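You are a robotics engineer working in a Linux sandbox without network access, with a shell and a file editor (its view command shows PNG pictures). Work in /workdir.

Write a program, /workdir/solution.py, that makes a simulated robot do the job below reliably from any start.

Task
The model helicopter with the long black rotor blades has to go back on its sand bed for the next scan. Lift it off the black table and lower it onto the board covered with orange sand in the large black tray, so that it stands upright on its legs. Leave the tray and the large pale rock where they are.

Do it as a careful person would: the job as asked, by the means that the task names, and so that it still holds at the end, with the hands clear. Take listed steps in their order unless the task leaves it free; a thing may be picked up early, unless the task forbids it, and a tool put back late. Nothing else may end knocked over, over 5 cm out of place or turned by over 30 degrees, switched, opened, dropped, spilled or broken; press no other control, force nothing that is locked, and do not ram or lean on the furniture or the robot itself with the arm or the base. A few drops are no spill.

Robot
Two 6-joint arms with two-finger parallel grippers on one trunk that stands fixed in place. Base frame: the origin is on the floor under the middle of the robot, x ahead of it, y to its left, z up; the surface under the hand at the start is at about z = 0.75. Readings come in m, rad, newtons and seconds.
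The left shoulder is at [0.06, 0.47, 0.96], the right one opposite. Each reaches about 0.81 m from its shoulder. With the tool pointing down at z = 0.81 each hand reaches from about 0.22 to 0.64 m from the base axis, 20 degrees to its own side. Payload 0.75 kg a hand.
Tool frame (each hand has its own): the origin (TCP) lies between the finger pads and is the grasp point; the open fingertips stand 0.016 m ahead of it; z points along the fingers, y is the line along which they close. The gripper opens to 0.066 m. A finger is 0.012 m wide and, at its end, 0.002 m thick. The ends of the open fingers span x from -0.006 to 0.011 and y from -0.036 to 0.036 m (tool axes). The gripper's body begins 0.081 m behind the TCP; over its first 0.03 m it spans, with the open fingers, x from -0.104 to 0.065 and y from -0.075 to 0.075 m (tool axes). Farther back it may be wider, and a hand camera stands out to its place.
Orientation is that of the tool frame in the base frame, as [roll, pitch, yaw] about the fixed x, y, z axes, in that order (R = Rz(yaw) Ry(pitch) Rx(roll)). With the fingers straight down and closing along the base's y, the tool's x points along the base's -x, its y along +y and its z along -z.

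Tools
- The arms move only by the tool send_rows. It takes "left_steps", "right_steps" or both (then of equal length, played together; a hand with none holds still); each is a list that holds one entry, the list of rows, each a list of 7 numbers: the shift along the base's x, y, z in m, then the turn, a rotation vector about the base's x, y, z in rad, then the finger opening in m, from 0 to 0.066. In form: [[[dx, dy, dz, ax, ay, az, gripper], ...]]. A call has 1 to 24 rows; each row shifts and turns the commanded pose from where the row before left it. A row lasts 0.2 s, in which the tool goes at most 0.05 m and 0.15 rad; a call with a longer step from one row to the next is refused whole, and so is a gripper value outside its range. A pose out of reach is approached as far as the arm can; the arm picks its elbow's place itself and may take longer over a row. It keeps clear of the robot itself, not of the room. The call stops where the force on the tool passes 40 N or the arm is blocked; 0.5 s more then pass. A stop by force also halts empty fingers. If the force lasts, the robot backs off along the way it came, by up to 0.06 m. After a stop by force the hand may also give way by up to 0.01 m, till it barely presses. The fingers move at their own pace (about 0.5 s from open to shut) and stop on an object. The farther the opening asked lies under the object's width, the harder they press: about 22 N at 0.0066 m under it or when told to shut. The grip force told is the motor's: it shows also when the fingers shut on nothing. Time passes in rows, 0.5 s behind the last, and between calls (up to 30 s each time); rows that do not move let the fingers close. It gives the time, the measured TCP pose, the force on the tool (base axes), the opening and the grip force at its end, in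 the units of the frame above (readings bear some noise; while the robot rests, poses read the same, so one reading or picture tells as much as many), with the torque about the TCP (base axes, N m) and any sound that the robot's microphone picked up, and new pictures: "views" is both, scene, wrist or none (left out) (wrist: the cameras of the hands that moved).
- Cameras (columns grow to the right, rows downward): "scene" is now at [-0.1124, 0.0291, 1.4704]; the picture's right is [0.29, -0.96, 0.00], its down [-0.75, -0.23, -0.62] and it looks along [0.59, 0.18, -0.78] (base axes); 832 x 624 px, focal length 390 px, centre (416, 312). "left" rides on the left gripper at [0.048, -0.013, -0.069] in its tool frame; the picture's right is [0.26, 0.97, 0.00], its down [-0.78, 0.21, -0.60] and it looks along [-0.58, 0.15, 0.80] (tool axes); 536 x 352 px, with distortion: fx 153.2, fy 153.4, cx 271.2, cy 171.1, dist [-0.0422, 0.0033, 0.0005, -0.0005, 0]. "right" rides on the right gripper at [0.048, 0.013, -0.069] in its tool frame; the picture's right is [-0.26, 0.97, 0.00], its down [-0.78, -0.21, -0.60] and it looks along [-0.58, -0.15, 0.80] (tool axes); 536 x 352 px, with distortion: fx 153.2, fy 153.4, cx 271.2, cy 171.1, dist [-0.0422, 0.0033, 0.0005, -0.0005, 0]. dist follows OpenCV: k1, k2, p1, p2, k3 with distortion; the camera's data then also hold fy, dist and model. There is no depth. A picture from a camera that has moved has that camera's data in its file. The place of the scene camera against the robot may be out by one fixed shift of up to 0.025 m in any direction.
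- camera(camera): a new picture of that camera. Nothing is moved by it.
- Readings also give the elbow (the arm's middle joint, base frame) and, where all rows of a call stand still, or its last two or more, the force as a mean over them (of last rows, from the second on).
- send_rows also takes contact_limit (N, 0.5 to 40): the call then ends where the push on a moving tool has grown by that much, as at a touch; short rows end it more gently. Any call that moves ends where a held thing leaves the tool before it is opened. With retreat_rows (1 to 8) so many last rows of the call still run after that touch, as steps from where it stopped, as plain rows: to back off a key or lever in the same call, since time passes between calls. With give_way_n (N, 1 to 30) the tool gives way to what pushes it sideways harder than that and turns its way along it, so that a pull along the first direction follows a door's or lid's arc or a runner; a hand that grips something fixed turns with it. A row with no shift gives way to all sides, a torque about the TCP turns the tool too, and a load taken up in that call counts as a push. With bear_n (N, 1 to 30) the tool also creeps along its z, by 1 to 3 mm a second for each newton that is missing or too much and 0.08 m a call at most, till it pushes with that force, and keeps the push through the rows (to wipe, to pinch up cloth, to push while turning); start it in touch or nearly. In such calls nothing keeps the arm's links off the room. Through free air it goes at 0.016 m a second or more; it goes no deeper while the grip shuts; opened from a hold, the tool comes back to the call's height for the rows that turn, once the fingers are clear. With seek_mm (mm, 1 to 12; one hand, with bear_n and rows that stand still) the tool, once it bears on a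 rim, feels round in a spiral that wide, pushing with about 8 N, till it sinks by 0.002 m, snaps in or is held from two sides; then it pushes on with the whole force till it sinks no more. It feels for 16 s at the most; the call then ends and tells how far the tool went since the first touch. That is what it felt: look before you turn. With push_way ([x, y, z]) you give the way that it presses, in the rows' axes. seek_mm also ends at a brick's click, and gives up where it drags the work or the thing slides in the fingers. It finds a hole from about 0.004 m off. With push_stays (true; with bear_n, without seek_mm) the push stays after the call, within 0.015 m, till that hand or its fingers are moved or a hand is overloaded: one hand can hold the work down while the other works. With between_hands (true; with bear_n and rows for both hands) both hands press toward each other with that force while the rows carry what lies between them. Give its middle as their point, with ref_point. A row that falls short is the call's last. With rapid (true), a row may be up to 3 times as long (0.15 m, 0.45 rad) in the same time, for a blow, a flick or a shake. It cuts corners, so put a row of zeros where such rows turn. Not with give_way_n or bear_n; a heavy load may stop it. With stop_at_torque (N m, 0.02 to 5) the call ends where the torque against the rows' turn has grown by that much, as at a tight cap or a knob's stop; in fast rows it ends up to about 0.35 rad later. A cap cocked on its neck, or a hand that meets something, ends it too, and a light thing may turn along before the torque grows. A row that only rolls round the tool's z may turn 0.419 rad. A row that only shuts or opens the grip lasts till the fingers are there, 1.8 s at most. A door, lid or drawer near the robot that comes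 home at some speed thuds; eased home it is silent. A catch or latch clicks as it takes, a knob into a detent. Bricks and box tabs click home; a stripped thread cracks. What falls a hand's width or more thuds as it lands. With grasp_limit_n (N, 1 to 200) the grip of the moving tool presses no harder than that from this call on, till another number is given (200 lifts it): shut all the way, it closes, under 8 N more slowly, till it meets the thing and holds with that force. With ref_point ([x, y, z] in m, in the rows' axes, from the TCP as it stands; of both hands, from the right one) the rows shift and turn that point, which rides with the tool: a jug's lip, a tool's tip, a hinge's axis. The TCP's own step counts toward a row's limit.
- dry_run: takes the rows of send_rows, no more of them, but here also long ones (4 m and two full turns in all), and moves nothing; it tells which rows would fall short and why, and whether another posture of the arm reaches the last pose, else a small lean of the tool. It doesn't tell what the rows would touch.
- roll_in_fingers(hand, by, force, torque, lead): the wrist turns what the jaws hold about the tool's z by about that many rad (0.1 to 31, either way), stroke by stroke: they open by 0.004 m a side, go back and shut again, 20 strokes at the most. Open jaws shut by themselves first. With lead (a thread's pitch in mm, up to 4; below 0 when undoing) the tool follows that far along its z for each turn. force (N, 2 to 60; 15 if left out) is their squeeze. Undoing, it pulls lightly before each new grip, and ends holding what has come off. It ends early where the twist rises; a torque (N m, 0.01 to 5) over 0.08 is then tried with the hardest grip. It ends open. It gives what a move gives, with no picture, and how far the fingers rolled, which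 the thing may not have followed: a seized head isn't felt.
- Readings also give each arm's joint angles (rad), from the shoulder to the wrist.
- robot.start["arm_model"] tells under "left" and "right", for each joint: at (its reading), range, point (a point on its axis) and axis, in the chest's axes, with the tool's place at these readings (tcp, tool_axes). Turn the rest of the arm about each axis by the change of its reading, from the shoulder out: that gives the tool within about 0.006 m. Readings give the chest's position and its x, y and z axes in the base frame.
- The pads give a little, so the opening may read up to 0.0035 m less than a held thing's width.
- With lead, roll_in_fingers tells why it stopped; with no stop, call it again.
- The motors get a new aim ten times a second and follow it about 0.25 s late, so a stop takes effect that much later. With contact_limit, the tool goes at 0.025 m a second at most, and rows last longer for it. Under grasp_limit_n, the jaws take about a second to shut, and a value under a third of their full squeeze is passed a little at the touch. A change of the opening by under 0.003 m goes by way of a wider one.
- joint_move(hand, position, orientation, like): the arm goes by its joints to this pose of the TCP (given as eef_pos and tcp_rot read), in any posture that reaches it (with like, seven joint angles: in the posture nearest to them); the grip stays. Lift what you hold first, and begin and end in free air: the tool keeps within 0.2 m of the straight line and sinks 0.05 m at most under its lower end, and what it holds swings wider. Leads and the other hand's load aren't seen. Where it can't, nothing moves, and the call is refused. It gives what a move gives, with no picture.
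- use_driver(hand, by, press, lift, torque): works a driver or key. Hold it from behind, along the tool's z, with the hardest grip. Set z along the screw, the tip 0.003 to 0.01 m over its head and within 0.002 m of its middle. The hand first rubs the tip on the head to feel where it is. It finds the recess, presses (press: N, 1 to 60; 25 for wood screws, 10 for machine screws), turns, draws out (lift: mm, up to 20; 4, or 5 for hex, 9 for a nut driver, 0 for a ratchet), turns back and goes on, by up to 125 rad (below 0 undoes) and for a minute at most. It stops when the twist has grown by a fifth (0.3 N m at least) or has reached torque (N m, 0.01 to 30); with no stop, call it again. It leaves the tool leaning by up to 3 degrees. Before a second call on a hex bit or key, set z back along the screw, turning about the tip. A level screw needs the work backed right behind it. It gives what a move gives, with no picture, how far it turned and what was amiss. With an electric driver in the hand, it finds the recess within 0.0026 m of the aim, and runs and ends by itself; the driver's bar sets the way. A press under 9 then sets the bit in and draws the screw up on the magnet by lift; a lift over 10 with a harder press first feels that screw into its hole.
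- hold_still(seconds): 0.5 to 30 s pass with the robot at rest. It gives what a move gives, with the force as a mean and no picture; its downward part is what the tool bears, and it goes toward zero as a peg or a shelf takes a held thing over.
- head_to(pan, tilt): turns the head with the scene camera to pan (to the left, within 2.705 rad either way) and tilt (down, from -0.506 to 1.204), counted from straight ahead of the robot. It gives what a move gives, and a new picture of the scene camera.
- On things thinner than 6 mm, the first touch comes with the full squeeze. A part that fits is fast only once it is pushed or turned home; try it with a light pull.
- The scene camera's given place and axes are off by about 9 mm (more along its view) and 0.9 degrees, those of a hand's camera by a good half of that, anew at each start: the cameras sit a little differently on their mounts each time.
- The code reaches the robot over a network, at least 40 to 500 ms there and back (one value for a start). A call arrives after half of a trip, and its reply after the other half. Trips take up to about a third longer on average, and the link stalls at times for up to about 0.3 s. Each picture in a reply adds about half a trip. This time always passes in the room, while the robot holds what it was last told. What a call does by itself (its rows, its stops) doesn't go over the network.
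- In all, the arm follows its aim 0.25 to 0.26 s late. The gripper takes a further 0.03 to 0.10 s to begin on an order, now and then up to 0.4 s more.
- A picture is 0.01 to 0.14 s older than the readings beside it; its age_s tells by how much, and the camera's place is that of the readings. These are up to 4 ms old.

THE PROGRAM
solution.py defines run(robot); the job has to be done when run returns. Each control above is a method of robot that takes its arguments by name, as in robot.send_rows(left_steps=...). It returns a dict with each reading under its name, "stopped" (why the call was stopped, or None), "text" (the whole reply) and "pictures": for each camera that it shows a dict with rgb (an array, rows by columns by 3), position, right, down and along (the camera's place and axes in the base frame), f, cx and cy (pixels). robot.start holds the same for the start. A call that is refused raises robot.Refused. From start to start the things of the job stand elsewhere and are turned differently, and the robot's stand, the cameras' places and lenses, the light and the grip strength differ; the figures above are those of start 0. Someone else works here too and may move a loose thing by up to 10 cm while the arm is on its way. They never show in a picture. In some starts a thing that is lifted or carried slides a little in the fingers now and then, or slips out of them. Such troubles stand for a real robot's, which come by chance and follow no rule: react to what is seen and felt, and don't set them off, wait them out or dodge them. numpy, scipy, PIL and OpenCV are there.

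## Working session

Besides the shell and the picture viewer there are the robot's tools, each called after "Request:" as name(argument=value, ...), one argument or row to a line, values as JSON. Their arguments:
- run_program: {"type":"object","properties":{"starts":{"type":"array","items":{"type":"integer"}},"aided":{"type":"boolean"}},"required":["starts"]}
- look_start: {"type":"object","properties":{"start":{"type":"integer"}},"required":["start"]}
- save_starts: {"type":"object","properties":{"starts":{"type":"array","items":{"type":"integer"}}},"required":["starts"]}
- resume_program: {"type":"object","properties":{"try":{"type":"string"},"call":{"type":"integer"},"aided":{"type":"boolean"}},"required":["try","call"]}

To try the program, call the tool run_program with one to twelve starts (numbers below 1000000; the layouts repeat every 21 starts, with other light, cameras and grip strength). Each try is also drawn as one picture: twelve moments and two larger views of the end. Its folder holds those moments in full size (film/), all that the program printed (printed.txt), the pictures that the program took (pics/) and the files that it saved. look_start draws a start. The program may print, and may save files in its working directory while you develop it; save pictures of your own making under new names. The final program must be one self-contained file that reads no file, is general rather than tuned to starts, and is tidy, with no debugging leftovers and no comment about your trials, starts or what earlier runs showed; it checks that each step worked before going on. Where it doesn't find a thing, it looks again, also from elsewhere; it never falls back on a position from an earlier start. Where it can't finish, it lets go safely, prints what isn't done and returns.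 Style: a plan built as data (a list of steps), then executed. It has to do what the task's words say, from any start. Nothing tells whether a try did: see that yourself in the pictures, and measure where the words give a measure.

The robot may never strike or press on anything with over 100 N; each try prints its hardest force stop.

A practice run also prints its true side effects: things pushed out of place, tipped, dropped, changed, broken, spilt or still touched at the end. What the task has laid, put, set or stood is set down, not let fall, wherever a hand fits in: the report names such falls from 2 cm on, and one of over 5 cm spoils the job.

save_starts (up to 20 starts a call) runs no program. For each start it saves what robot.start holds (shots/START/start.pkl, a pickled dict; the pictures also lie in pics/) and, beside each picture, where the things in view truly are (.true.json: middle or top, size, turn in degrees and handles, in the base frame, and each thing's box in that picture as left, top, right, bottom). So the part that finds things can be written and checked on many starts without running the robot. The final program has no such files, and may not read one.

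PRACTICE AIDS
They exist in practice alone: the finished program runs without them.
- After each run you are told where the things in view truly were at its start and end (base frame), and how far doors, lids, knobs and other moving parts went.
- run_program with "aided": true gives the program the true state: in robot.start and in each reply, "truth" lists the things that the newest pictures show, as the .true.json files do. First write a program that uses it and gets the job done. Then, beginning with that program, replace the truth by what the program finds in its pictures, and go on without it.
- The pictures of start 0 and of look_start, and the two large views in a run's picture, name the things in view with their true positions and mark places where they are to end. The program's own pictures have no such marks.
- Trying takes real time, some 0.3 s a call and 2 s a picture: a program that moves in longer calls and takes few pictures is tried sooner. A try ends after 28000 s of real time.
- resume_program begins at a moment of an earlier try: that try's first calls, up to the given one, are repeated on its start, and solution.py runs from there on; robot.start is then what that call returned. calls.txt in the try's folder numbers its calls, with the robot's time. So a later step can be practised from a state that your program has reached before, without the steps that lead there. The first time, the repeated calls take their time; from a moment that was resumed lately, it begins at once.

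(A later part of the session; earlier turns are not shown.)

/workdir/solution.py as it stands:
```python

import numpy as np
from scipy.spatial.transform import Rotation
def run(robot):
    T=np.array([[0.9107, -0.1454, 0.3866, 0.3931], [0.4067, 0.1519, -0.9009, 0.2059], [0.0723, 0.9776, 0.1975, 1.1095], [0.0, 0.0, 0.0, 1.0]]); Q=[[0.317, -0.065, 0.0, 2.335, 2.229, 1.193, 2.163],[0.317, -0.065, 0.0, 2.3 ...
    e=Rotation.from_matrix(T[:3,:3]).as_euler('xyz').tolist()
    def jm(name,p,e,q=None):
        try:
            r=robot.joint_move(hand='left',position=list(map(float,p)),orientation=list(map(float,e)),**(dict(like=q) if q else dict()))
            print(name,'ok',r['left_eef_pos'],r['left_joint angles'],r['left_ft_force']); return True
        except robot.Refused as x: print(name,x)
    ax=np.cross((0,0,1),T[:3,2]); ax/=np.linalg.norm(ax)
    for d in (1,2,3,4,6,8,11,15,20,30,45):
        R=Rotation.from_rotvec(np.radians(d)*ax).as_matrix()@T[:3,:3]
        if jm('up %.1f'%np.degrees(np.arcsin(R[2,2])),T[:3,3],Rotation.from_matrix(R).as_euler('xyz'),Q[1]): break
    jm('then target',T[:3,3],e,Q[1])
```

```bash
cd /workdir; ls; ls dev runs; wc -l dev/main.py; cat dev/main.py
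```

```text
dev
pics
runs
shots
solution.py
start0
summ.py
dev:
ex1.py
ex2.py
ex3.py
grip.py
inject.py
kin.py
lag.py
land.py
lib.py
main.py
main_v1.py
mont.py
rect.py
rep.py
show.py
slide.py
t1.py
t10.py
t11.py
t12.py
t13.py
t14.py
t15.py
t16.py
t2.py
t3.py
t4.py
t5.py
t6.py
t7.py
t8.py
t9.py
tau.py
trace.py
vis.py
warp.py
wr.py
wrist.pkl

runs:
002_start2
003_start2
004_start2
005_start2
005_start7
006_start0
006_start2
007_start0
007_start13
007_start4
007_start5
007_start7
007_start8
008_start10
008_start11
008_start12
008_start14
008_start15
008_start19
008_start6
008_start9
009_start15
009_start17
009_start18
009_start19
010_start105
010_start212
010_start319
010_start426
010_start533
010_start640
010_start747
010_start854
011_start0
011_start10
011_start4
011_start8
012_start0
012_start10
012_start8
013_start0
013_start10
013_start8
014_start8
015_start8
016_start8
771 dev/main.py
"""Put the model helicopter back on its sand bed.

The tiled panel on top of the helicopter tells its whole pose in any camera.
The left hand comes in level through a gap between the rotor blades, pinches
that panel next to the mast, carries the helicopter low over the tray, squares
its legs to the board and sets it down by touch.
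"""
from collections import namedtuple
from itertools import product

import cv2
import numpy as np
from scipy import ndimage
from scipy.spatial.transform import Rotation

# The things (m, rad). The helicopter's frame lies on the ground amid its feet.
TABLE_Z = 0.75
SAND_Z = TABLE_Z + 0.023
SAND_SIZE = np.array([0.47, 0.344])
FEET = 0.263 / 2 * np.array([(1, 1, 0), (1, -1, 0), (-1, 1, 0), (-1, -1, 0)])
PANEL_CENTRE = np.array([0.0119, 0.0142, 0.2253])
MAST_LEAN = np.radians(8.0) * np.array([-0.766, 0.643, 0.0])
TILE = 0.022
TILE_ROWS = ("RODROG", "DRODGO", "ODGGDR", "ROGGOD", "DGODRO", "GDRODR")
TILE_RGB = {"R": (170, 96, 76), "D": (143, 89, 77), "O": (177, 113, 80), "G": (73, 72, 72)}
JOINT_RGB = (98, 80, 76)
BLADE_GAPS = np.radians([10.0, 100.0, 190.0, 280.0])

# The hand's distances from the mast and heights over the panel; the feet's heights.
HOLD_RADIUS = 0.042
CLEAR_RADIUS = 0.112
LOOK_HEIGHT = 0.11
LOOK_SHIFTS = (0.03, -0.005, 0.065)
SAFE_HEIGHT = 0.15
ENTRY_HEIGHT = 0.002
OPENING = 0.038
RELEASE_OPENING = 0.03
CARRY_Z = TABLE_Z + 0.08
HOVER_Z = SAND_Z + 0.035

# The robot. Friction lets the shoulder and the elbow stand this far off their commands.
SLACK = np.array([0.0, 0.018, 0.0, 0.008, 0.0, 0.0, 0.0])
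GROUND_PUSH = 6.0  # N: more than friction reads as upward force on a sinking, loaded hand
FINGER_ROW = 120  # the hand camera's picture shows the fingers from this row down
HEAD_POSES = ((0.2, 0.85), (0.55, 0.85), (-0.15, 0.85), (0.2, 1.1))
ATTEMPTS = 10


class Setback(Exception):
    """A step's check failed."""


# ---------------------------------------------------------------- poses

def pose(position=(0, 0, 0), rotation=np.eye(3)):
    out = np.eye(4)
    out[:3, :3], out[:3, 3] = rotation, position
    return out


def turn(vector):
    return Rotation.from_rotvec(vector).as_matrix()


def turn_between(a, b):
    """The rotation vector that takes pose a's axes to pose b's."""
    return Rotation.from_matrix(b[:3, :3] @ a[:3, :3].T).as_rotvec()


def raised(frame, by):
    return pose((0, 0, by)) @ frame


def between(a, b, share):
    return pose(a[:3, 3] + share * (b[:3, 3] - a[:3, 3]), turn(share * turn_between(a, b)) @ a[:3, :3])


def gap(a, b):
    """Distance and angle between two poses."""
    return np.linalg.norm(a[:3, 3] - b[:3, 3]), np.linalg.norm(turn_between(a, b))


def placed(points, frame):
    return points @ frame[:3, :3].T + frame[:3, 3]


def wrap(angle, period=2 * np.pi):
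    return (angle + period / 2) % period - period / 2


PANEL_ON_FEET = pose(PANEL_CENTRE, turn(MAST_LEAN))
FEET_ON_PANEL = np.linalg.inv(PANEL_ON_FEET)
FINGERS_DOWN = np.diag([-1.0, 1.0, -1.0])
PARK = {"left": pose((0.30, 0.56, 1.20), FINGERS_DOWN), "right": pose((0.28, -0.52, 1.15), FINGERS_DOWN)}


def standing_panel(x, y, z, yaw):
    """The panel of a helicopter that stands upright at this place."""
    return pose((x, y, z), turn((0, 0, yaw))) @ PANEL_ON_FEET


def yaw_of(panel):
    body = panel @ FEET_ON_PANEL
    return np.arctan2(body[1, 0] - body[0, 1], body[0, 0] + body[1, 1])


def tilt_of(panel):
    return np.arccos(min((panel @ FEET_ON_PANEL)[2, 2], 1.0))


def feet_of(panel):
    return placed(FEET, panel @ FEET_ON_PANEL)


def aloft(panel, z=CARRY_Z):
    """The panel's pose with the lowest foot at this height."""
    return raised(panel, z - feet_of(panel)[:, 2].min())


def hand_at(panel, azimuth, radius, height=0.0):
    """The tool pointing at the mast, with one finger over the panel's plane and one under it."""
    c, s = np.cos(azimuth), np.sin(azimuth)
    return panel @ pose((radius * c, radius * s, height), [(s, 0, -c), (-c, 0, -s), (0, 1, 0)])


def hand_above(panel, azimuth):
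    """The tool well over the blades and level, whichever way the panel leans."""
    return hand_at(pose(panel[:3, 3], turn((0, 0, yaw_of(panel)))), azimuth, CLEAR_RADIUS, SAFE_HEIGHT)


# ---------------------------------------------------------------- seeing

class View:
    """A picture with its camera; lift corrects the camera's height."""

    def __init__(self, picture, lift=0.0):
        self.rgb = np.asarray(picture["rgb"], np.float32)
        self.position = np.array(picture["position"], float) + (0, 0, lift)
        self.axes = np.array([picture["right"], picture["down"], picture["along"]], float).T
        self.focal = np.array([picture["f"], picture.get("fy", picture["f"])], float)
        self.centre = np.array([picture["cx"], picture["cy"]], float) - 0.5
        self.dist = np.array(picture.get("dist", np.zeros(5)), float)

    def project(self, points):
        local = (points - self.position) @ self.axes
        x, y = np.moveaxis(np.clip(local[..., :2] / np.maximum(local[..., 2:], 1e-3), -2.8, 2.8), -1, 0)
        k1, k2, p1, p2, k3 = self.dist
        r = x * x + y * y
        radial = 1 + r * (k1 + r * (k2 + r * k3))
        bent = np.stack([x * radial + 2 * p1 * x * y + p2 * (r + 2 * x * x),
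                         y * radial + 2 * p2 * x * y + p1 * (r + 2 * y * y)], -1)
        return bent * self.focal + self.centre

    def shows(self, points):
        pixels = self.project(points)
        return ((pixels > 3) & (pixels < np.array(self.rgb.shape[1::-1]) - 4)).all(-1)

    def sample(self, points, image=None):
        """The colours seen at points of the room (black outside the picture)."""
        pixels = self.project(points).astype(np.float32)
        grid = pixels if pixels.ndim == 3 else pixels[None]
        colours = cv2.remap(self.rgb if image is None else image, grid, None, cv2.INTER_LINEAR)
        return colours if pixels.ndim == 3 else colours[0]

    def drift(self, panel, other):
        """How far two poses of the panel lie apart across the line of sight."""
        pixels = self.project(placed(TILE_MIDDLES, panel)) - self.project(placed(TILE_MIDDLES, other))
        return np.linalg.norm(pixels / self.focal, axis=1).mean() * (panel[:3, 3] - self.position) @ self.axes[:, 2]


def level_grid(centre, reach, step):
    line = np.arange(-reach, reach + step / 2, step)
    x, y = np.meshgrid(line, line, indexing="ij")
    return np.stack([x, y, 0 * x], -1) + centre


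def redness(colours):
    return colours[..., 0] - colours[..., 2]


def panel_model():
    """The tiles' middles and colours, and a fine picture of the panel with each point's place."""
    colours = np.array([[TILE_RGB[tile] for tile in row] for row in TILE_ROWS], np.float32)
    u, v = np.meshgrid(np.arange(6) - 2.5, 2.5 - np.arange(6))
    middles = np.stack([u, v, 0 * u], -1) * TILE
    middles[2:4, 2:4] *= 1.3  # beside the hub
    fine = (np.arange(160) - 79.5) / 24
    u, v = np.meshgrid(fine, -fine)
    texture = colours[np.clip(3 - v, 0, 5).astype(int), np.clip(3 + u, 0, 5).astype(int)]
    outmost = np.maximum(abs(u), abs(v))
    texture[(abs(wrap(u, 1)) < 0.04) | (abs(wrap(v, 1)) < 0.04) | (outmost > 3)] = JOINT_RGB
    used = (outmost < 3.05) & (np.hypot(u, v) > 0.75) & (np.arange(160 * 160).reshape(160, 160) % 7 == 0)
    return middles.reshape(-1, 3), colours.reshape(-1, 3), texture, used, np.c_[u[used], v[used], 0 * u[used]] * TILE


TILE_MIDDLES, TILE_COLOURS, TEXTURE, TEXTURE_USED, TEXTURE_POINTS = panel_model()


def likeness(seen, model, floor):
    """Correlation along the last axis; contrast under the floor counts little."""
    seen, model = seen - seen.mean(-1, keepdims=True), model - model.mean()
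    return seen @ model / (np.linalg.norm(model) + 1e-6) / (np.linalg.norm(seen, axis=-1) + floor)


def panel_guesses(view, centres, rotations, count):
    """The most panel-like of the poses given by grids of centres and a list of rotations."""
    image = cv2.GaussianBlur(view.rgb, (0, 0), 1.0)
    found = []
    for grid in centres:
        colours = view.sample(grid, image)
        reddish = (redness(colours) > 0.1 * colours.sum(-1) + 3) & (colours[..., 0] > colours[..., 1])
        width = int(5 * TILE / np.linalg.norm(grid[1, 0] - grid[0, 0]))
        places = grid[ndimage.uniform_filter(reddish.astype(float), width) > 0.3][:30000]
        for rotation in rotations if len(places) else ():
            tiles = view.sample(places[:, None] + TILE_MIDDLES @ rotation.T, image)
            shown = tiles.any(-1, keepdims=True)
            tiles = np.where(shown, tiles, tiles.sum(1, keepdims=True) / (shown.sum(1, keepdims=True) + 1e-6))
            score = (likeness(redness(tiles), redness(TILE_COLOURS), 20)
                     + likeness(tiles[..., 1], TILE_COLOURS[:, 1], 20))
            found.append((score.max(), pose(places[score.argmax()], rotation)))
    return [guess for _, guess in sorted(found, key=lambda item: -item[0])[:count]]


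def fit_panel(view, panel):
    """Refine a panel's pose by matching its pattern to the picture, from coarse to fine."""
    centre, rotation = panel[:3, 3].copy(), panel[:3, :3].copy()
    tile_px = TILE * view.focal[0] / np.linalg.norm(centre - view.position)
    nudges, weight = 0.0005 * np.eye(3)[:, None], np.ones((len(TEXTURE_POINTS), 1))
    for blur, stride in ((0.25, 1.5), (0.14, 1.3), (0.07, 0.9)):
        model = cv2.GaussianBlur(TEXTURE, (0, 0), 24 * np.hypot(blur, 0.9 / tile_px))[TEXTURE_USED]
        image = cv2.GaussianBlur(view.rgb, (0, 0), max(0.8 * blur * tile_px, 0.5))
        shading = np.c_[model[:, :2], np.ones(len(model)), TEXTURE_POINTS[:, :2]]
        for _ in range(15):
            arms = TEXTURE_POINTS @ rotation.T
            seen, shown = view.sample(centre + arms, image), view.shows(centre + arms)
            if shown.mean() < 0.25:
                return pose(centre, rotation)
            weight = weight * shown[:, None]
            by_shift = view.sample(centre + arms + nudges, image) - view.sample(centre + arms - nudges, image)
            slope = np.r_[by_shift, 15 * np.cross(arms.T[..., None], by_shift, axis=0)] * weight
            basis = np.linalg.qr(shading * weight)[0]
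            slope = (slope - basis @ (basis.T @ slope)).reshape(6, -1)
            miss = seen - shading @ np.linalg.lstsq(shading * weight, seen * weight, rcond=None)[0]
            step = -np.linalg.solve(slope @ slope.T + np.eye(6), slope @ (miss * weight).ravel())
            step = np.clip(stride * step, -6, 6)
            centre, rotation = centre + 0.001 * step[:3], turn(0.015 * step[3:]) @ rotation
            size = np.linalg.norm(miss, axis=1, keepdims=True)
            weight = 1 / np.sqrt(1 + (size / (2 * np.median(size[shown]) + 2)) ** 4)
    return pose(centre, rotation)


def panel_quality(view, panel):
    """How well the tiles in sight agree with the pattern: 0 for no panel, up to 1."""
    spots = np.array([(u, v, 0) for u in (-1, 0, 1) for v in (-1, 0, 1)]) * 0.2 * TILE
    tiles = view.sample(placed(TILE_MIDDLES[:, None] + spots, panel))
    coloured = redness(TILE_COLOURS) > 30
    level = np.percentile(redness(tiles)[coloured], 75)
    in_sight = coloured & (redness(tiles).min(1) > 0.45 * level)
    tiles = tiles.mean(1)
    if level < 20 or in_sight.sum() < 12 or (redness(tiles)[~coloured] > 0.5 * level).any():
        return 0.0
    return min(likeness(tiles[in_sight, k], TILE_COLOURS[in_sight, k], 1) for k in (0, 1))


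def best_panel(view, guesses):
    """The best of the refined guesses, or None if none is a panel."""
    best, highest = None, 0.45
    for guess in guesses:
        panel = fit_panel(view, guess)
        quality = panel_quality(view, panel)
        if quality > highest:
            best, highest = panel, quality
        if highest > 0.85:
            break
    return best


def search_panel(view, z=TABLE_Z + PANEL_CENTRE[2]):
    """The panel of an upright helicopter anywhere at about this height, or None."""
    centres = [level_grid((0.55, 0.15, z + lift), 0.6, 0.007) for lift in (-0.015, 0.025)]
    rotations = [standing_panel(0, 0, 0, yaw)[:3, :3] for yaw in np.radians(np.arange(0, 360, 7.5))]
    return best_panel(view, panel_guesses(view, centres, rotations, 8))


def panel_near(view, expected):
    """The panel, sought first about where it is expected, or None."""
    centres = [level_grid(expected[:3, 3] + (0, 0, lift), 0.09, 0.005) for lift in (-0.025, 0, 0.025)]
    rotations = [turn((0, 0, yaw)) @ expected[:3, :3] for yaw in np.radians([-14, -7, 0, 7, 14])]
    panel = best_panel(view, panel_guesses(view, centres, rotations, 5))
    return search_panel(view, expected[2, 3]) if panel is None else panel


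Bed = namedtuple("Bed", "centre yaw")


def find_sand(view):
    """The middle of the sand and the direction of its long side, or None."""
    grid = level_grid((0.6, 0.0, SAND_Z), 0.6, 0.003)
    hue, saturation, value = cv2.split(cv2.cvtColor(view.sample(grid) / 255, cv2.COLOR_RGB2HSV))
    sand = ndimage.binary_opening((hue > 23) & (hue < 46) & (saturation > 0.48) & (value > 0.4), iterations=3)
    labels, count = ndimage.label(ndimage.binary_dilation(sand, iterations=12))
    if not count:
        return None
    points = grid[sand & (labels == 1 + np.bincount(labels[sand], minlength=count + 1)[1:].argmax())]
    centre, size, angle = cv2.minAreaRect((1000 * points[:, :2]).astype(np.float32))
    excess = np.sort(size)[::-1] / 1000 - SAND_SIZE
    if not (-0.05 < excess[0] < 0.06 and -0.02 < excess[1] < 0.045):
        return None
    return Bed(np.array(centre) / 1000, wrap(np.radians(angle + 90 * (size[0] < size[1])), np.pi))


def has_shifted(bed, before):
    """Whether two sightings of the sand differ by more than an arm in front of it explains."""
    along, across, _ = (*(bed.centre - before.centre), 0) @ turn((0, 0, before.yaw))
    return abs(along) > 0.03 or abs(across) > 0.012 or abs(wrap(bed.yaw - before.yaw, np.pi)) > 0.05


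def margin_on(bed, panel):
    """How far inside the sand's edge the outermost foot is."""
    feet = (feet_of(panel) - (*bed.centre, 0)) @ turn((0, 0, bed.yaw))
< truncated lines 417-530 >
..., and the steps."""

    def __init__(self, robot):
        self.robot, self.now, self.arm = robot, robot.start, Arm(robot.start)
        self.opening = {"left": OPENING, "right": OPENING}
        self.lead = 0 * SLACK  # of the left arm's commands over its joints
        self.eye_lift = None  # what the scene camera's given height is off by
        self.bed = None
        self.resting = None  # the standing panel, as the scene camera has it
        self.target = None  # the same, as the hand's camera has it
        self.askew = np.eye(4)  # the hand as read, in the frame of the true hand
        self.hold, self.tried = None, []
        self.final_yaw = None
        self.grip = None  # the tool in the frame of the panel that it holds
        self.engaged = False  # the fingers are about the panel

    # Moving

    def tool(self, hand="left"):
        return pose(self.now[hand + "_eef_pos"], Rotation.from_euler("xyz", self.now[hand + "_tcp_rot"]).as_matrix())

    def bend(self):
        return np.copysign(1, self.now["left_joint angles"][5])

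    def send(self, steps, hand="left"):
        """Play shifts and turns, cut into rows of a length that the robot takes."""
        rows = []
        for step in map(np.array, steps):
            parts = int(max(np.linalg.norm(step[:3]) / 0.045, np.linalg.norm(step[3:]) / 0.14)) + 1
            rows += [[*map(float, step / parts), self.opening[hand]]] * parts
        for first in range(0, len(rows), 24):
            self.now = self.robot.send_rows(**{hand + "_steps": [rows[first:first + 24]]})
            if self.now["stopped"]:
                self.lead = SLACK.copy()
                raise Setback(f"the {hand} hand {self.now['stopped']}")

    def commands(self, path):
        """The commands that take the left tool along a path, taking up the slack of a joint that turns back."""
        joints = [self.arm.joints(tool, self.bend()) for tool in path]
        if any(angles is None for angles in joints):
            raise Setback("the way is out of reach")
        out = []
        for before, after in zip(joints[:1] + joints, joints):
            self.lead = np.clip(self.lead + 6 * (after - before), -SLACK, SLACK)
            out.append(self.arm.tool(after + self.lead))
        return out

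    def folding_time(self, goal):
        """The stretched arm has to fold slowly, or its own friction reads as an overload."""
        now, then = (np.linalg.norm(self.arm.wrist(tool)) for tool in (self.tool(), goal))
        return (now - max(then, 0.52)) / 0.005

    def move(self, goal, hand="left", speed=0.12, pivot=np.eye(4)):
        """Go to a tool pose in legs that ease in and out; the pivot (in the tool's frame) goes straight."""
        distance, angle = gap(self.tool(hand) @ pivot, goal @ pivot)
        rows = 5 * max(distance / speed, angle / (3 * speed), self.folding_time(goal) if hand == "left" else 0)
        legs = int(rows / 18) + 1
        shares = (1 - np.cos(np.linspace(0, np.pi, int(rows / legs) + 3))) / 2
        for left in range(legs, 0, -1):
            path = [between(self.tool(hand) @ pivot, goal @ pivot, share / left) @ np.linalg.inv(pivot)
                    for share in shares]
            path = self.commands(path) if hand == "left" else path
            self.send([np.r_[b[:3, 3] - a[:3, 3], turn_between(a, b)] for a, b in zip(path, path[1:])], hand)

    def reach(self, goal, speed):
        """Move, then make up for what the soft joints fell short."""
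        for _ in range(3):
            self.move(goal, speed=speed)
            distance, angle = gap(self.tool(), goal)
            if distance < 0.005 and angle < 0.03:
                return
        if distance > 0.015 or angle > 0.08:
            raise Setback("the hand does not get to its place")

    def change_posture(self, goal, bend):
        self.now = self.robot.joint_move(hand="left", position=goal[:3, 3].tolist(),
                                         orientation=Rotation.from_matrix(goal[:3, :3]).as_euler("xyz").tolist(),
                                         like=self.arm.joints(goal, bend).tolist())
        self.lead = 0 * SLACK
        if self.now["stopped"]:
            raise Setback(f"the left arm {self.now['stopped']}")

    def set_fingers(self, opening):
        self.opening["left"] = opening
        self.send(np.zeros((4, 6)))

    def beside(self, azimuth, radius, height=ENTRY_HEIGHT):
        return hand_at(self.target, azimuth, radius, height) @ self.askew

    def holding(self):
        return self.grip is not None and 0.001 < self.now["left_grip_width"] < 0.012

    def held_panel(self):
        if not self.holding():
            raise Setback("the helicopter is not in the hand")
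        return self.tool() @ np.linalg.inv(self.grip)

    def carry_to(self, panel, speed):
        self.move(panel @ self.grip, speed=speed, pivot=np.linalg.inv(self.grip))

    # Looking

    def scene(self):
        return View(self.robot.camera(camera="scene")["pictures"]["scene"], self.eye_lift or 0.0)

    def look_round(self, find, what):
        """Look from one head pose after another until find() gives something."""
        found = find(self.scene())
        for pan, tilt in HEAD_POSES[1:] + HEAD_POSES[:1]:
            if found is None:
                self.now = self.robot.head_to(pan=pan, tilt=tilt)
                found = find(View(self.now["pictures"]["scene"], self.eye_lift or 0.0))
        if found is None:
            raise Setback(f"{what} is not to be seen")
        return found

    def sight(self, expected):
        return self.look_round(lambda view: panel_near(view, expected), "the helicopter")

    def lookout(self, shift):
        return self.beside(self.hold.entry, CLEAR_RADIUS, LOOK_HEIGHT) @ pose((shift, 0, 0))

    def look_down(self):
        """The panel as the hand's camera sees it, from one place beside it after another."""
        for shift in LOOK_SHIFTS:
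            self.move(self.lookout(shift), speed=0.08)
            picture = self.robot.camera(camera="left")["pictures"]["left"]
            seen = panel_near(View({**picture, "rgb": picture["rgb"][:FINGER_ROW]}), self.target)
            if seen is not None:
                return seen
        raise Setback("the helicopter is not under the hand")

    def check_unmoved(self):
        view = self.scene()
        seen = panel_near(view, self.resting)
        if seen is not None and view.drift(seen, self.resting) > 0.01:
            raise Setback("the helicopter has moved")

    def follow_slide(self, seen):
        """Take note of how the panel lies in the hand now."""
        if seen is not None:
            if gap(seen, self.held_panel())[0] > 0.09 or self.held_panel()[2, 3] - seen[2, 3] > 0.04:
                raise Setback("the helicopter has not come along with the hand")
            self.grip = np.linalg.inv(seen) @ self.tool()
        return self.held_panel()

    def best_spot(self):
        spot = choose_spot(self.arm, self.bed, self.final_yaw, self.grip, self.bend())[1]
        if spot is None:
            raise Setback("the sand is out of reach with this grip")
        return spot

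    def on_sand(self, panel):
        """Whether the helicopter stands upright with all four feet on the sand."""
        height = feet_of(panel)[:, 2].mean() - SAND_Z
        return margin_on(self.bed, panel) > 0.003 and tilt_of(panel) < 0.08 and abs(height) < 0.017

    # Steps

    def withdraw(self):
        """Back off the panel with open fingers, and rise out of the blades."""
        if self.engaged:
            self.grip = None
            if self.opening["left"] < RELEASE_OPENING:
                self.set_fingers(RELEASE_OPENING)
            start = self.tool()
            for back in (0.02, 0.05, 0.085):
                self.move(start @ pose((0, ENTRY_HEIGHT, -back)), speed=0.03)
            self.engaged = False
        if self.tool()[2, 3] < 1.09:
            self.move(raised(self.tool(), 1.11 - self.tool()[2, 3]), speed=0.06)

    def clear_view(self):
        """Park both hands; the left one is drawn in and up before its wrist swings round."""
        self.opening["left"] = OPENING
        if gap(self.tool("right"), PARK["right"])[0] > 0.05:
            self.move(PARK["right"], "right")
        if gap(self.tool(), PARK["left"])[1] < 0.5:
            self.move(PARK["left"])
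        else:
            wrist = self.arm.wrist(self.tool())[:2]
            inward = wrist * min(0.42 / np.linalg.norm(wrist) - 1, 0.0)
            self.move(pose((*inward, max(1.18 - self.tool()[2, 3], 0.0))) @ self.tool(), speed=0.08)
            self.change_posture(PARK["left"], 1)
        self.now = self.robot.head_to(pan=HEAD_POSES[0][0], tilt=HEAD_POSES[0][1])

    def find_helicopter(self):
        """It stands on the table at first, which tells the camera's true height."""
        self.resting = self.look_round(search_panel, "the helicopter")
        if self.eye_lift is None:
            self.eye_lift = TABLE_Z + PANEL_CENTRE[2] - self.resting[2, 3]
            self.resting = raised(self.resting, self.eye_lift)

    def find_bed(self):
        self.bed = self.look_round(find_sand, "the sand bed")

    def choose_side(self):
        self.hold = choose_hold(self.arm, self.resting, self.bed, self.tried)
        if self.hold is None:
            raise Setback("no side of the helicopter is in reach")
        self.tried.append(self.hold)
        self.final_yaw = yaw_of(self.resting) + self.hold.swing

    def measure(self):
        """The hand's camera tells where the panel is; the scene camera tells how it is turned."""
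        self.target, self.askew = self.resting, np.eye(4)
        self.change_posture(hand_above(self.resting, self.hold.entry), self.hold.bend)
        for _ in range(4):
            seen = self.look_down()
            if gap(seen, self.resting)[0] > 0.1 or gap(seen, self.resting)[1] > 0.2:
                raise Setback("the helicopter has moved")
            true_hand = pose(self.tool()[:3, 3], turn(turn_between(seen, self.resting)) @ self.tool()[:3, :3])
            self.askew = np.linalg.inv(true_hand) @ self.tool()
            self.target = true_hand @ np.linalg.inv(self.tool()) @ seen
            distance, angle = gap(self.tool(), self.lookout(LOOK_SHIFTS[0]))
            if distance < 0.012 and angle < 0.05:
                break
        self.check_unmoved()

    def sink(self):
        self.engaged = True
        self.reach(self.beside(self.hold.entry, CLEAR_RADIUS), 0.06)
        self.check_unmoved()

    def pinch(self):
        self.reach(self.beside(self.hold.azimuth, HOLD_RADIUS), 0.04)
        self.check_unmoved()
        self.set_fingers(0.0)
        self.grip = np.linalg.inv(self.resting) @ self.tool()
        self.held_panel()

    def lift(self):
        self.reach(aloft(self.held_panel()) @ self.grip, 0.04)
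        self.follow_slide(panel_near(self.scene(), self.held_panel()))

    def carry(self):
        for left in (3, 2, 1):
            self.carry_to(aloft(between(self.held_panel(), self.best_spot(), 1 / left)), 0.06)
            self.follow_slide(panel_near(self.scene(), self.held_panel()))

    def aim(self):
        """Level the helicopter and square it to the sand, seeing both with the same camera."""
        bed = find_sand(self.scene())
        if bed is not None and has_shifted(bed, self.bed):
            self.bed = bed
        for _ in range(5):
            self.carry_to(aloft(self.best_spot(), HOVER_Z), 0.03)
            panel = self.follow_slide(self.sight(self.held_panel()))
            distance, angle = gap(panel, aloft(self.best_spot(), HOVER_Z))
            if distance < 0.009 and angle < 0.035:
                return
        if margin_on(self.bed, panel) < 0.012 or tilt_of(panel) > 0.07:
            raise Setback("the helicopter does not line up with the sand")

    def go_back(self):
        """Unless it hangs over the sand, bring the helicopter over the place that it came from."""
        if margin_on(self.bed, self.held_panel()) < 0:
            self.carry_to(aloft(self.held_panel()), 0.04)
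            self.carry_to(aloft(self.resting), 0.06)

    def lower(self):
        """Sink in small steps till the arm stays behind and the ground pushes back; then ease off."""
        behind = 0.0
        for _ in range(30):
            before = self.held_panel()
            self.move(raised(self.tool(), -0.006), speed=0.02)
            sunk = before[2, 3] - self.held_panel()[2, 3]
            behind = 0.0 if sunk > 0.0045 else behind + 0.006 - sunk
            if behind > 0.05 or (behind > 0.01 and self.now["left_ft_force"][2] > GROUND_PUSH):
                self.send([(0, 0, 0.008, 0, 0, 0)])
                return
        raise Setback("the feet meet no ground")

    def check_landing(self):
        if not self.on_sand(self.sight(self.held_panel())):
            raise Setback("they are not all on the sand")

    def release(self):
        self.set_fingers(RELEASE_OPENING)
        if self.now["left_grip_force"] > 0.6:
            self.set_fingers(0.0)
            raise Setback("it still hangs on the fingers")
        self.grip = None


SURVEY = [
    ("draw the hand clear", Job.withdraw),
    ("move the hands out of the view", Job.clear_view),
    ("find the helicopter", Job.find_helicopter),
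    ("find the sand bed", Job.find_bed),
]
TAKE = [
    ("choose the side to take it from", Job.choose_side),
    ("measure its panel against the hand", Job.measure),
    ("sink between the blades", Job.sink),
    ("pinch the panel", Job.pinch),
]
PLACE = [
    ("lift it", Job.lift),
    ("carry it over the tray", Job.carry),
    ("square it to the sand", Job.aim),
    ("lower it onto the sand", Job.lower),
    ("find its feet in place", Job.check_landing),
    ("let go", Job.release),
]
SET_DOWN = [
    ("set it down", Job.lower),
    ("let go", Job.release),
]
PUT_BACK = [("bring it over level ground", Job.go_back)] + SET_DOWN


def execute(job, plan):
    """Do the steps in their order; tell whether all of them worked."""
    for name, step in plan:
        try:
            step(job)
        except (Setback, job.robot.Refused) as reason:
            print(f"Could not {name}: {reason}")
            return False
    return True


def run(robot):
    """Survey, take and place, until a survey with the hands clear finds the job done."""
    job = Job(robot)
    for attempt in range(ATTEMPTS + 1):
        if not execute(job, SURVEY):
            continue
        if job.on_sand(job.resting):
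            print(f"Done: it stands with its feet {1000 * margin_on(job.bed, job.resting):.0f} mm inside the sand's"
                  f" edge, leaning by {np.degrees(tilt_of(job.resting)):.1f} degrees.")
            return
        if attempt < ATTEMPTS and execute(job, TAKE):
            for plan in 3 * [PLACE] + 2 * [PUT_BACK] + 2 * [SET_DOWN]:
                if job.holding():
                    execute(job, plan)
    print("Not done: the helicopter is not known to stand upright on the sand.")
```

```bash
cd /workdir; cat dev/inject.py; cat dev/trace.py
```

```text
# ---- practice-only fault injection
_carry_to = Job.carry_to
_n = [0]
def _faulty(self, panel, speed):
    _n[0] += 1
    leg = {0.38: 1, 0.41: 2, 0.43: 3, 0.53: 2, 0.47: 1}.get(round([t for t in self.robot.start['truth'] if t['name'] == 'model helicopter'][0]['centre'][0], 2), 2)
    if _n[0] == leg:
        _carry_to(self, between(self.held_panel(), panel, 0.6), speed)
        back = self.tool()
        self.lower(); self.set_fingers(0.03)
        self.move(self.tool() @ pose((0, 0.002, -0.085)), speed=0.03)
        self.move(raised(self.tool(), back[2, 3] - self.tool()[2, 3]), speed=0.05)
        self.set_fingers(0.0); self.move(back, speed=0.05)
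        print('injected drop in leg', leg, self.now['left_grip_width'])
        self.move(panel @ self.grip, speed=speed)
    else:
        _carry_to(self, panel, speed)
Job.carry_to = _faulty


# ---- practice-only tracing
import pickle as _pk
_run = run
class _Spy:
    def __init__(s, r): s._r = r; s.log = []; s.start = r.start; s.Refused = r.Refused
    def __getattr__(s, n):
        f = getattr(s._r, n)
        def g(**kw):
            import sys
            fr = sys._getframe(1); names = []
            while fr and fr.f_code.co_name not in ('run', 'execute'): names.append(fr.f_code.co_name); fr = fr.f_back
            rep = f(**kw); s.log.append((n, names[::-1], kw, dict(rep))); return rep
        return g
def run(robot):
    spy = _Spy(robot)
    try: _run(spy)
    finally:
        for e in spy.log:
            e[3]['pictures'] = {c: {**p, 'rgb': cv2.imencode('.png', np.asarray(p['rgb']))[1]} for c, p in e[3].get('pictures', {}).items()}
        _pk.dump(({k: v for k, v in robot.start.items() if k != 'pictures'}, spy.log), open('log.pkl', 'wb'))
```

```bash
cd /workdir; sed -n 305,430p dev/main.py; cat dev/main.py dev/inject.py dev/trace.py > solution.py
```

```text
    centre, size, angle = cv2.minAreaRect((1000 * points[:, :2]).astype(np.float32))
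    excess = np.sort(size)[::-1] / 1000 - SAND_SIZE
    if not (-0.05 < excess[0] < 0.06 and -0.02 < excess[1] < 0.045):
        return None
    return Bed(np.array(centre) / 1000, wrap(np.radians(angle + 90 * (size[0] < size[1])), np.pi))


def has_shifted(bed, before):
    """Whether two sightings of the sand differ by more than an arm in front of it explains."""
    along, across, _ = (*(bed.centre - before.centre), 0) @ turn((0, 0, before.yaw))
    return abs(along) > 0.03 or abs(across) > 0.012 or abs(wrap(bed.yaw - before.yaw, np.pi)) > 0.05


def margin_on(bed, panel):
    """How far inside the sand's edge the outermost foot is."""
    feet = (feet_of(panel) - (*bed.centre, 0)) @ turn((0, 0, bed.yaw))
    return (SAND_SIZE / 2 - abs(feet[:, :2])).min()


# ---------------------------------------------------------------- reaching

class Arm:
    """The left arm in closed form: its last three axes meet in the wrist."""

    def __init__(self, start):
        model = start["arm_model"]["left"]
        points = np.array(model["point"])
        upper, fore = points[3] - points[1], points[5] - points[3]
        self.shoulder = np.array(start["chest position"]) + points[1] @ np.array(start["chest axes"])
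        self.upper, self.fore = np.linalg.norm(upper), np.linalg.norm(fore)
        self.hand = np.linalg.norm(model["tcp"] - points[5])
        self.kink = model["at"][3] - np.arccos(upper @ fore / self.upper / self.fore)
        self.limits = np.array(model["range"])

    def wrist(self, tool):
        return tool[:3, 3] - self.hand * tool[:3, 2] - self.shoulder

    def tool(self, joints):
        upper = turn((0, 0, -joints[0])) @ turn((0, joints[1] + self.kink, 0))
        fore = upper @ turn((0, joints[3] - self.kink, 0))
        hand = fore @ Rotation.from_euler("ZYZ", joints[4:] * (-1, 1, -1)).as_matrix()
        return pose(self.shoulder + self.upper * upper[:, 2] + self.fore * fore[:, 2] + self.hand * hand[:, 2], hand)

    def joints(self, tool, bend):
        """The seven angles with the wrist bent this way (+1 or -1), or None out of reach."""
        wrist = self.wrist(tool)
        cosine = (wrist @ wrist - self.upper ** 2 - self.fore ** 2) / (2 * self.upper * self.fore)
        if abs(cosine) >= 1:
            return None
        elbow, heading = np.arccos(cosine), np.arctan2(wrist[1], wrist[0])
        lean = (np.arctan2(np.hypot(*wrist[:2]), wrist[2])
                - np.arctan2(self.fore * np.sin(elbow), self.upper + self.fore * cosine))
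        rest = (turn((0, 0, heading)) @ turn((0, lean + elbow, 0))).T @ tool[:3, :3]
        roll = np.arctan2(bend * rest[1, 2], bend * rest[0, 2])
        spin = np.arctan2(bend * rest[2, 1], -bend * rest[2, 0])
        pitch = bend * np.arccos(np.clip(rest[2, 2], -1, 1))
        return np.array([-heading, lean - self.kink, 0.0, elbow + self.kink, -roll, pitch, -spin])

    def strain(self, path, bend):
        """How near a path of tool poses comes to the arm's limits; infinite where it can't be followed."""
        worst, last = 0.0, None
        for tool in path:
            joints = self.joints(tool, bend)
            if joints is None or (last is not None and abs(joints - last).max() > 1.2):
                return np.inf
            wrist = self.wrist(tool)
            room = np.r_[np.delete(np.minimum(joints - self.limits[:, 0], self.limits[:, 1] - joints), 2) / 0.3,
                         (abs(joints[5]) - 0.1) / 0.3,
                         (np.hypot(*wrist[:2]) - 0.13) / 0.1,
                         (self.upper + self.fore - 0.015 - np.linalg.norm(wrist)) / 0.028].min()
            if room <= 0.1:
                return np.inf
            worst, last = max(worst, 2 / min(room, 1.0) - 2), joints
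        return worst


def choose_spot(arm, bed, yaw, grip, bend):
    """The cost and the panel's pose of the best place on the sand, near its middle and squared to it.

    The grip is the tool's pose in the panel's frame.
    """
    square = yaw + wrap(bed.yaw - yaw, np.pi / 2)
    options = [((along / 0.02) ** 2 + across / 0.02 + (skew / 4) ** 2, along, across, skew)
               for along, across, skew in product((0, -0.015, -0.03, -0.045, -0.06), (0, 0.01), (0, 3, -3, 6, -6))]
    best, lowest = None, np.inf
    for price, along, across, skew in sorted(options):
        if price >= lowest:
            break
        spot = standing_panel(*(*bed.centre, SAND_Z) + turn((0, 0, bed.yaw)) @ (along, across, 0),
                              square + np.radians(skew))
        path = [aloft(spot) @ grip, spot @ grip, spot @ grip @ pose((0, 0, HOLD_RADIUS - CLEAR_RADIUS))]
        cost = price + arm.strain(path, bend)
        if cost < lowest and margin_on(bed, spot) > 0.02:
            best, lowest = spot, cost
    return lowest, best


Hold = namedtuple("Hold", "entry azimuth bend swing")


def choose_hold(arm, panel, bed, tried):
    """The way to take the panel that suits the arm best from there to the sand, or None."""
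    def way_down(entry):
        return [hand_above(panel, entry)] + [hand_at(panel, entry, CLEAR_RADIUS, z) for z in (LOOK_HEIGHT, 0.05, 0.0)]

    yaw, best, lowest = yaw_of(panel), None, np.inf
    for middle, bend in product(BLADE_GAPS, (-1, 1)):
        entry_cost, entry = min((abs(aside) / 0.17 + arm.strain(way_down(middle + aside), bend), middle + aside)
                                for aside in np.radians([-10, -5, 0, 5, 10]))
        entry_cost += 2 * sum(hold.bend == bend and abs(hold.entry - middle) < 0.5 for hold in tried)
        for azimuth, swing in product(middle + np.radians(np.arange(-15, 21, 5)),
                                      np.radians([0, -90, 90]) + wrap(bed.yaw - yaw, np.pi / 2)):
            cost = entry_cost + abs(azimuth - middle) / 0.17 + abs(swing)
            if cost >= lowest:
                continue
            grip = hand_at(np.eye(4), azimuth, HOLD_RADIUS)
            spot_cost, spot = choose_spot(arm, bed, yaw + swing, grip, bend)
            if cost + spot_cost >= lowest:
                continue
            route = [panel] + [between(aloft(panel), aloft(spot), share) for share in np.linspace(0, 1, 10)]
            cost += spot_cost + arm.strain(way_down(entry)[-1:] + [on_way @ grip for on_way in route], bend)
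            if cost < lowest:
                best, lowest = Hold(entry, azimuth, bend, swing), cost
    return best
```

Request:
run_program(
  starts=[8,4],
  aided=true,
)

```text
start 8: the program ran to its end; ended at 184 s after 102 calls; force stops 0; side effects: none; picture: runs/017_start8/film.png
truly, at the start (base frame, m): model helicopter middle [0.407, 0.321, 0.869], turned 122.0 degrees; sandy wooden board top [0.557, -0.094, 0.767], turned -91.0 degrees; upper rotor middle [0.396, 0.322, 0.927], turned to 0.0 degrees (shut 0.0, open 360.0); lower rotor middle [0.401, 0.322, 0.897], turned to -0.0 degrees (shut 0.0, open 360.0); lens flap middle [0.299, -0.341, 0.9], turned to 170.0 degrees (shut 0.0, open 170.0); tape strip middle [0.279, 0.025, 0.75], turned -90.0 degrees; tape strip middle [0.363, 0.117, 0.75], turned 0.0 degrees; wooden board middle [0.557, -0.094, 0.768], turned -91.0 degrees; black tray middle [0.557, -0.094, 0.772], turned -91.0 degrees; zoom ring middle [0.308, -0.39, 0.8], turned to 0.0 degrees (shut 0.0, open 70.0); shutter button middle [0.35, -0.425, 0.839], slid to -0.0 (shut 0.0, open 0.002); battery lid middle [0.383, -0.43, 0.827], turned to -0.0 degrees (shut 0.0, open 110.0); battery lid latch middle [0.404, -0.419, 0.806], slid to 0.0 (shut 0.0, open 0.014); camera middle [0.326, -0.412, 0.804], turned -170.0 degrees; camera power switch middle [0.358, -0.46, 0.843], slid to 0.0 (shut 0.0, open 0.01); mode dial middle [0.28, -0.462, 0.844], turned to 0.0 degrees (shut 0.0, open 120.0)
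truly, at the end (base frame, m): model helicopter middle [0.562, -0.096, 0.894], turned 89.0 degrees; sandy wooden board top [0.557, -0.094, 0.767], turned -91.0 degrees; lens flap middle [0.299, -0.341, 0.9], turned to 170.0 degrees (shut 0.0, open 170.0); mode dial middle [0.28, -0.462, 0.844], turned to 0.0 degrees (shut 0.0, open 120.0); camera power switch middle [0.358, -0.46, 0.843], slid to 0.0 (shut 0.0, open 0.01); shutter button middle [0.35, -0.425, 0.839], slid to -0.0 (shut 0.0, open 0.002); battery lid middle [0.383, -0.43, 0.827], turned to -0.0 degrees (shut 0.0, open 110.0); camera middle [0.326, -0.412, 0.804], turned -170.0 degrees; zoom ring middle [0.308, -0.39, 0.8], turned to 0.0 degrees (shut 0.0, open 70.0)
truly, parts that move: upper rotor turns from 0 (shut) to 360 (open) degrees: 0 at the start, -4 to 0 on the way, -3.9 at the end; lower rotor turns from 0 (shut) to 360 (open) degrees: -0 at the start, -0 to 4.1 on the way, 4.1 at the end; lens flap turns from 0 (shut) to 170 (open) degrees: 170 at the start, 170 to 170 on the way, 170 at the end; zoom ring turns from 0 (shut) to 70 (open) degrees: 0 at the start, 0 to 0 on the way, 0 at the end; shutter button slides from 0 (shut) to 2 (open) mm: -0 at the start, -0 to -0 on the way, -0 at the end; battery lid turns from 0 (shut) to 110 (open) degrees: -0 at the start, -0 to -0 on the way, -0 at the end; battery lid latch slides from 0 (shut) to 14 (open) mm: 0 at the start, 0 to 0 on the way, 0 at the end; camera power switch slides from 0 (shut) to 10 (open) mm: 0 at the start, 0 to 0 on the way, 0 at the end
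injected drop in leg 2 0.0
Could not carry it over the tray: the helicopter is not in the hand
Done: it stands with its feet 35 mm inside the sand's edge, leaning by 0.8 degrees.

start 4: the program ran to its end; ended at 193 s after 104 calls; force stops 0; side effects: none; picture: runs/017_start4/film.png
truly, at the start (base frame, m): model helicopter middle [0.533, 0.289, 0.869], turned -32.0 degrees; sandy wooden board top [0.557, -0.144, 0.767], turned -91.0 degrees; tape strip middle [0.279, -0.026, 0.75], turned -90.0 degrees; upper rotor middle [0.543, 0.292, 0.927], turned to 0.0 degrees (shut 0.0, open 360.0); lower rotor middle [0.539, 0.291, 0.897], turned to -0.0 degrees (shut 0.0, open 360.0); tape strip middle [0.363, 0.067, 0.75], turned 0.0 degrees; lens flap middle [0.299, -0.391, 0.9], turned to 170.0 degrees (shut 0.0, open 170.0); wooden board middle [0.557, -0.144, 0.768], turned -91.0 degrees; black tray middle [0.557, -0.144, 0.772], turned -91.0 degrees; zoom ring middle [0.308, -0.44, 0.8], turned to 0.0 degrees (shut 0.0, open 70.0); shutter button middle [0.35, -0.475, 0.839], slid to -0.0 (shut 0.0, open 0.002); battery lid middle [0.382, -0.48, 0.827], turned to -0.0 degrees (shut 0.0, open 110.0); battery lid latch middle [0.404, -0.469, 0.806], slid to 0.0 (shut 0.0, open 0.014); camera middle [0.326, -0.462, 0.804], turned -170.0 degrees; camera power switch middle [0.357, -0.511, 0.843], slid to 0.0 (shut 0.0, open 0.01); mode dial middle [0.28, -0.512, 0.844], turned to 0.0 degrees (shut 0.0, open 120.0)
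truly, at the end (base frame, m): model helicopter middle [0.538, -0.141, 0.892], turned -88.0 degrees; lens flap middle [0.299, -0.391, 0.9], turned to 170.0 degrees (shut 0.0, open 170.0); mode dial middle [0.28, -0.512, 0.844], turned to 0.0 degrees (shut 0.0, open 120.0); camera power switch middle [0.357, -0.511, 0.843], slid to 0.0 (shut 0.0, open 0.01); shutter button middle [0.35, -0.475, 0.839], slid to -0.0 (shut 0.0, open 0.002); battery lid middle [0.382, -0.48, 0.827], turned to -0.0 degrees (shut 0.0, open 110.0); camera middle [0.326, -0.462, 0.804], turned -170.0 degrees; zoom ring middle [0.308, -0.44, 0.8], turned to 0.0 degrees (shut 0.0, open 70.0)
truly, parts that move: upper rotor turns from 0 (shut) to 360 (open) degrees: 0 at the start, -1.5 to 0.4 on the way, -1.4 at the end; lower rotor turns from 0 (shut) to 360 (open) degrees: -0 at the start, -0.4 to 1.6 on the way, 1.5 at the end; lens flap turns from 0 (shut) to 170 (open) degrees: 170 at the start, 170 to 170 on the way, 170 at the end; zoom ring turns from 0 (shut) to 70 (open) degrees: 0 at the start, 0 to 0 on the way, 0 at the end; shutter button slides from 0 (shut) to 2 (open) mm: -0 at the start, -0 to -0 on the way, -0 at the end; battery lid turns from 0 (shut) to 110 (open) degrees: -0 at the start, -0 to -0 on the way, -0 at the end; battery lid latch slides from 0 (shut) to 14 (open) mm: 0 at the start, 0 to 0 on the way, 0 at the end; camera power switch slides from 0 (shut) to 10 (open) mm: 0 at the start, 0 to 0 on the way, 0 at the end
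injected drop in leg 2 0.0
Could not carry it over the tray: the helicopter is not in the hand
Done: it stands with its feet 29 mm inside the sand's edge, leaning by 0.3 degrees.
```

View /workdir/runs/017_start8/film.png

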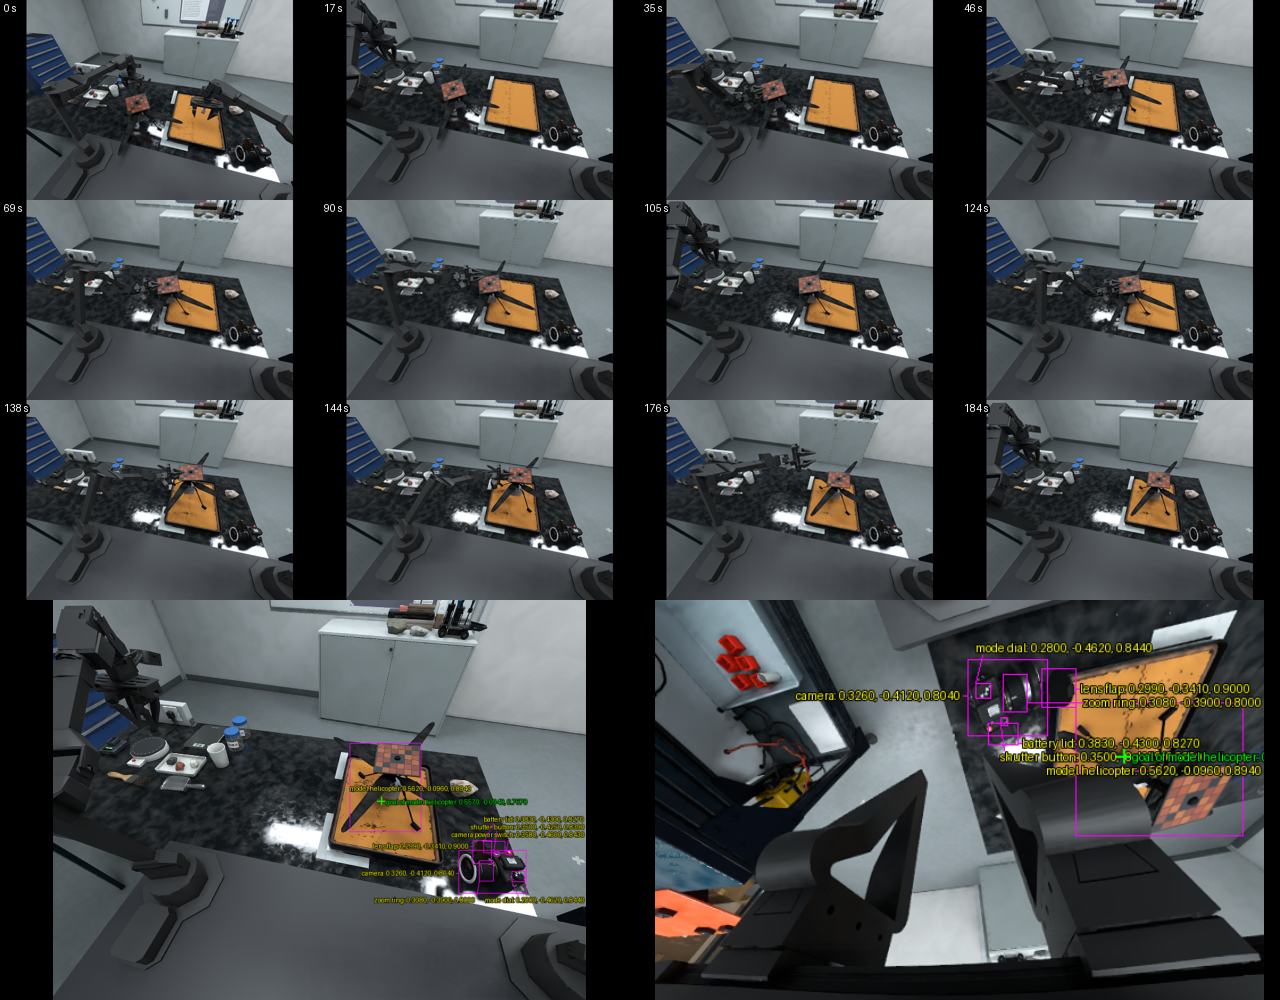

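```bash
cd /workdir; sed -n 428,436p dev/main.py; awk 'length>120' dev/main.py; python -m pyflakes dev/main.py 2>&1 | head; python - <<'E'
import re
s=open('dev/main.py').read()
names=set(re.findall(r'^\s*def (\w+)',s,re.M))|set(re.findall(r'^([A-Z_]+) =',s,re.M))|set(re.findall(r'self\.(\w+)',s))
for n in sorted(names):
    c=len(re.findall(r'\b'+n+r'\b',s))
    if c<2: print(n,c)
E
```

```text
    return best


# ---------------------------------------------------------------- the job

class Job:
    """The robot, what is known so far, and the steps."""

    def __init__(self, robot):
python3.13: No module named pyflakes
run 1
```

```bash
cd /workdir; cp dev/main.py solution.py; grep -n "truth\|open(" solution.py; md5sum solution.py
```

```text
5d38b5da779d63c10d049cb0c5b26020  solution.py
```

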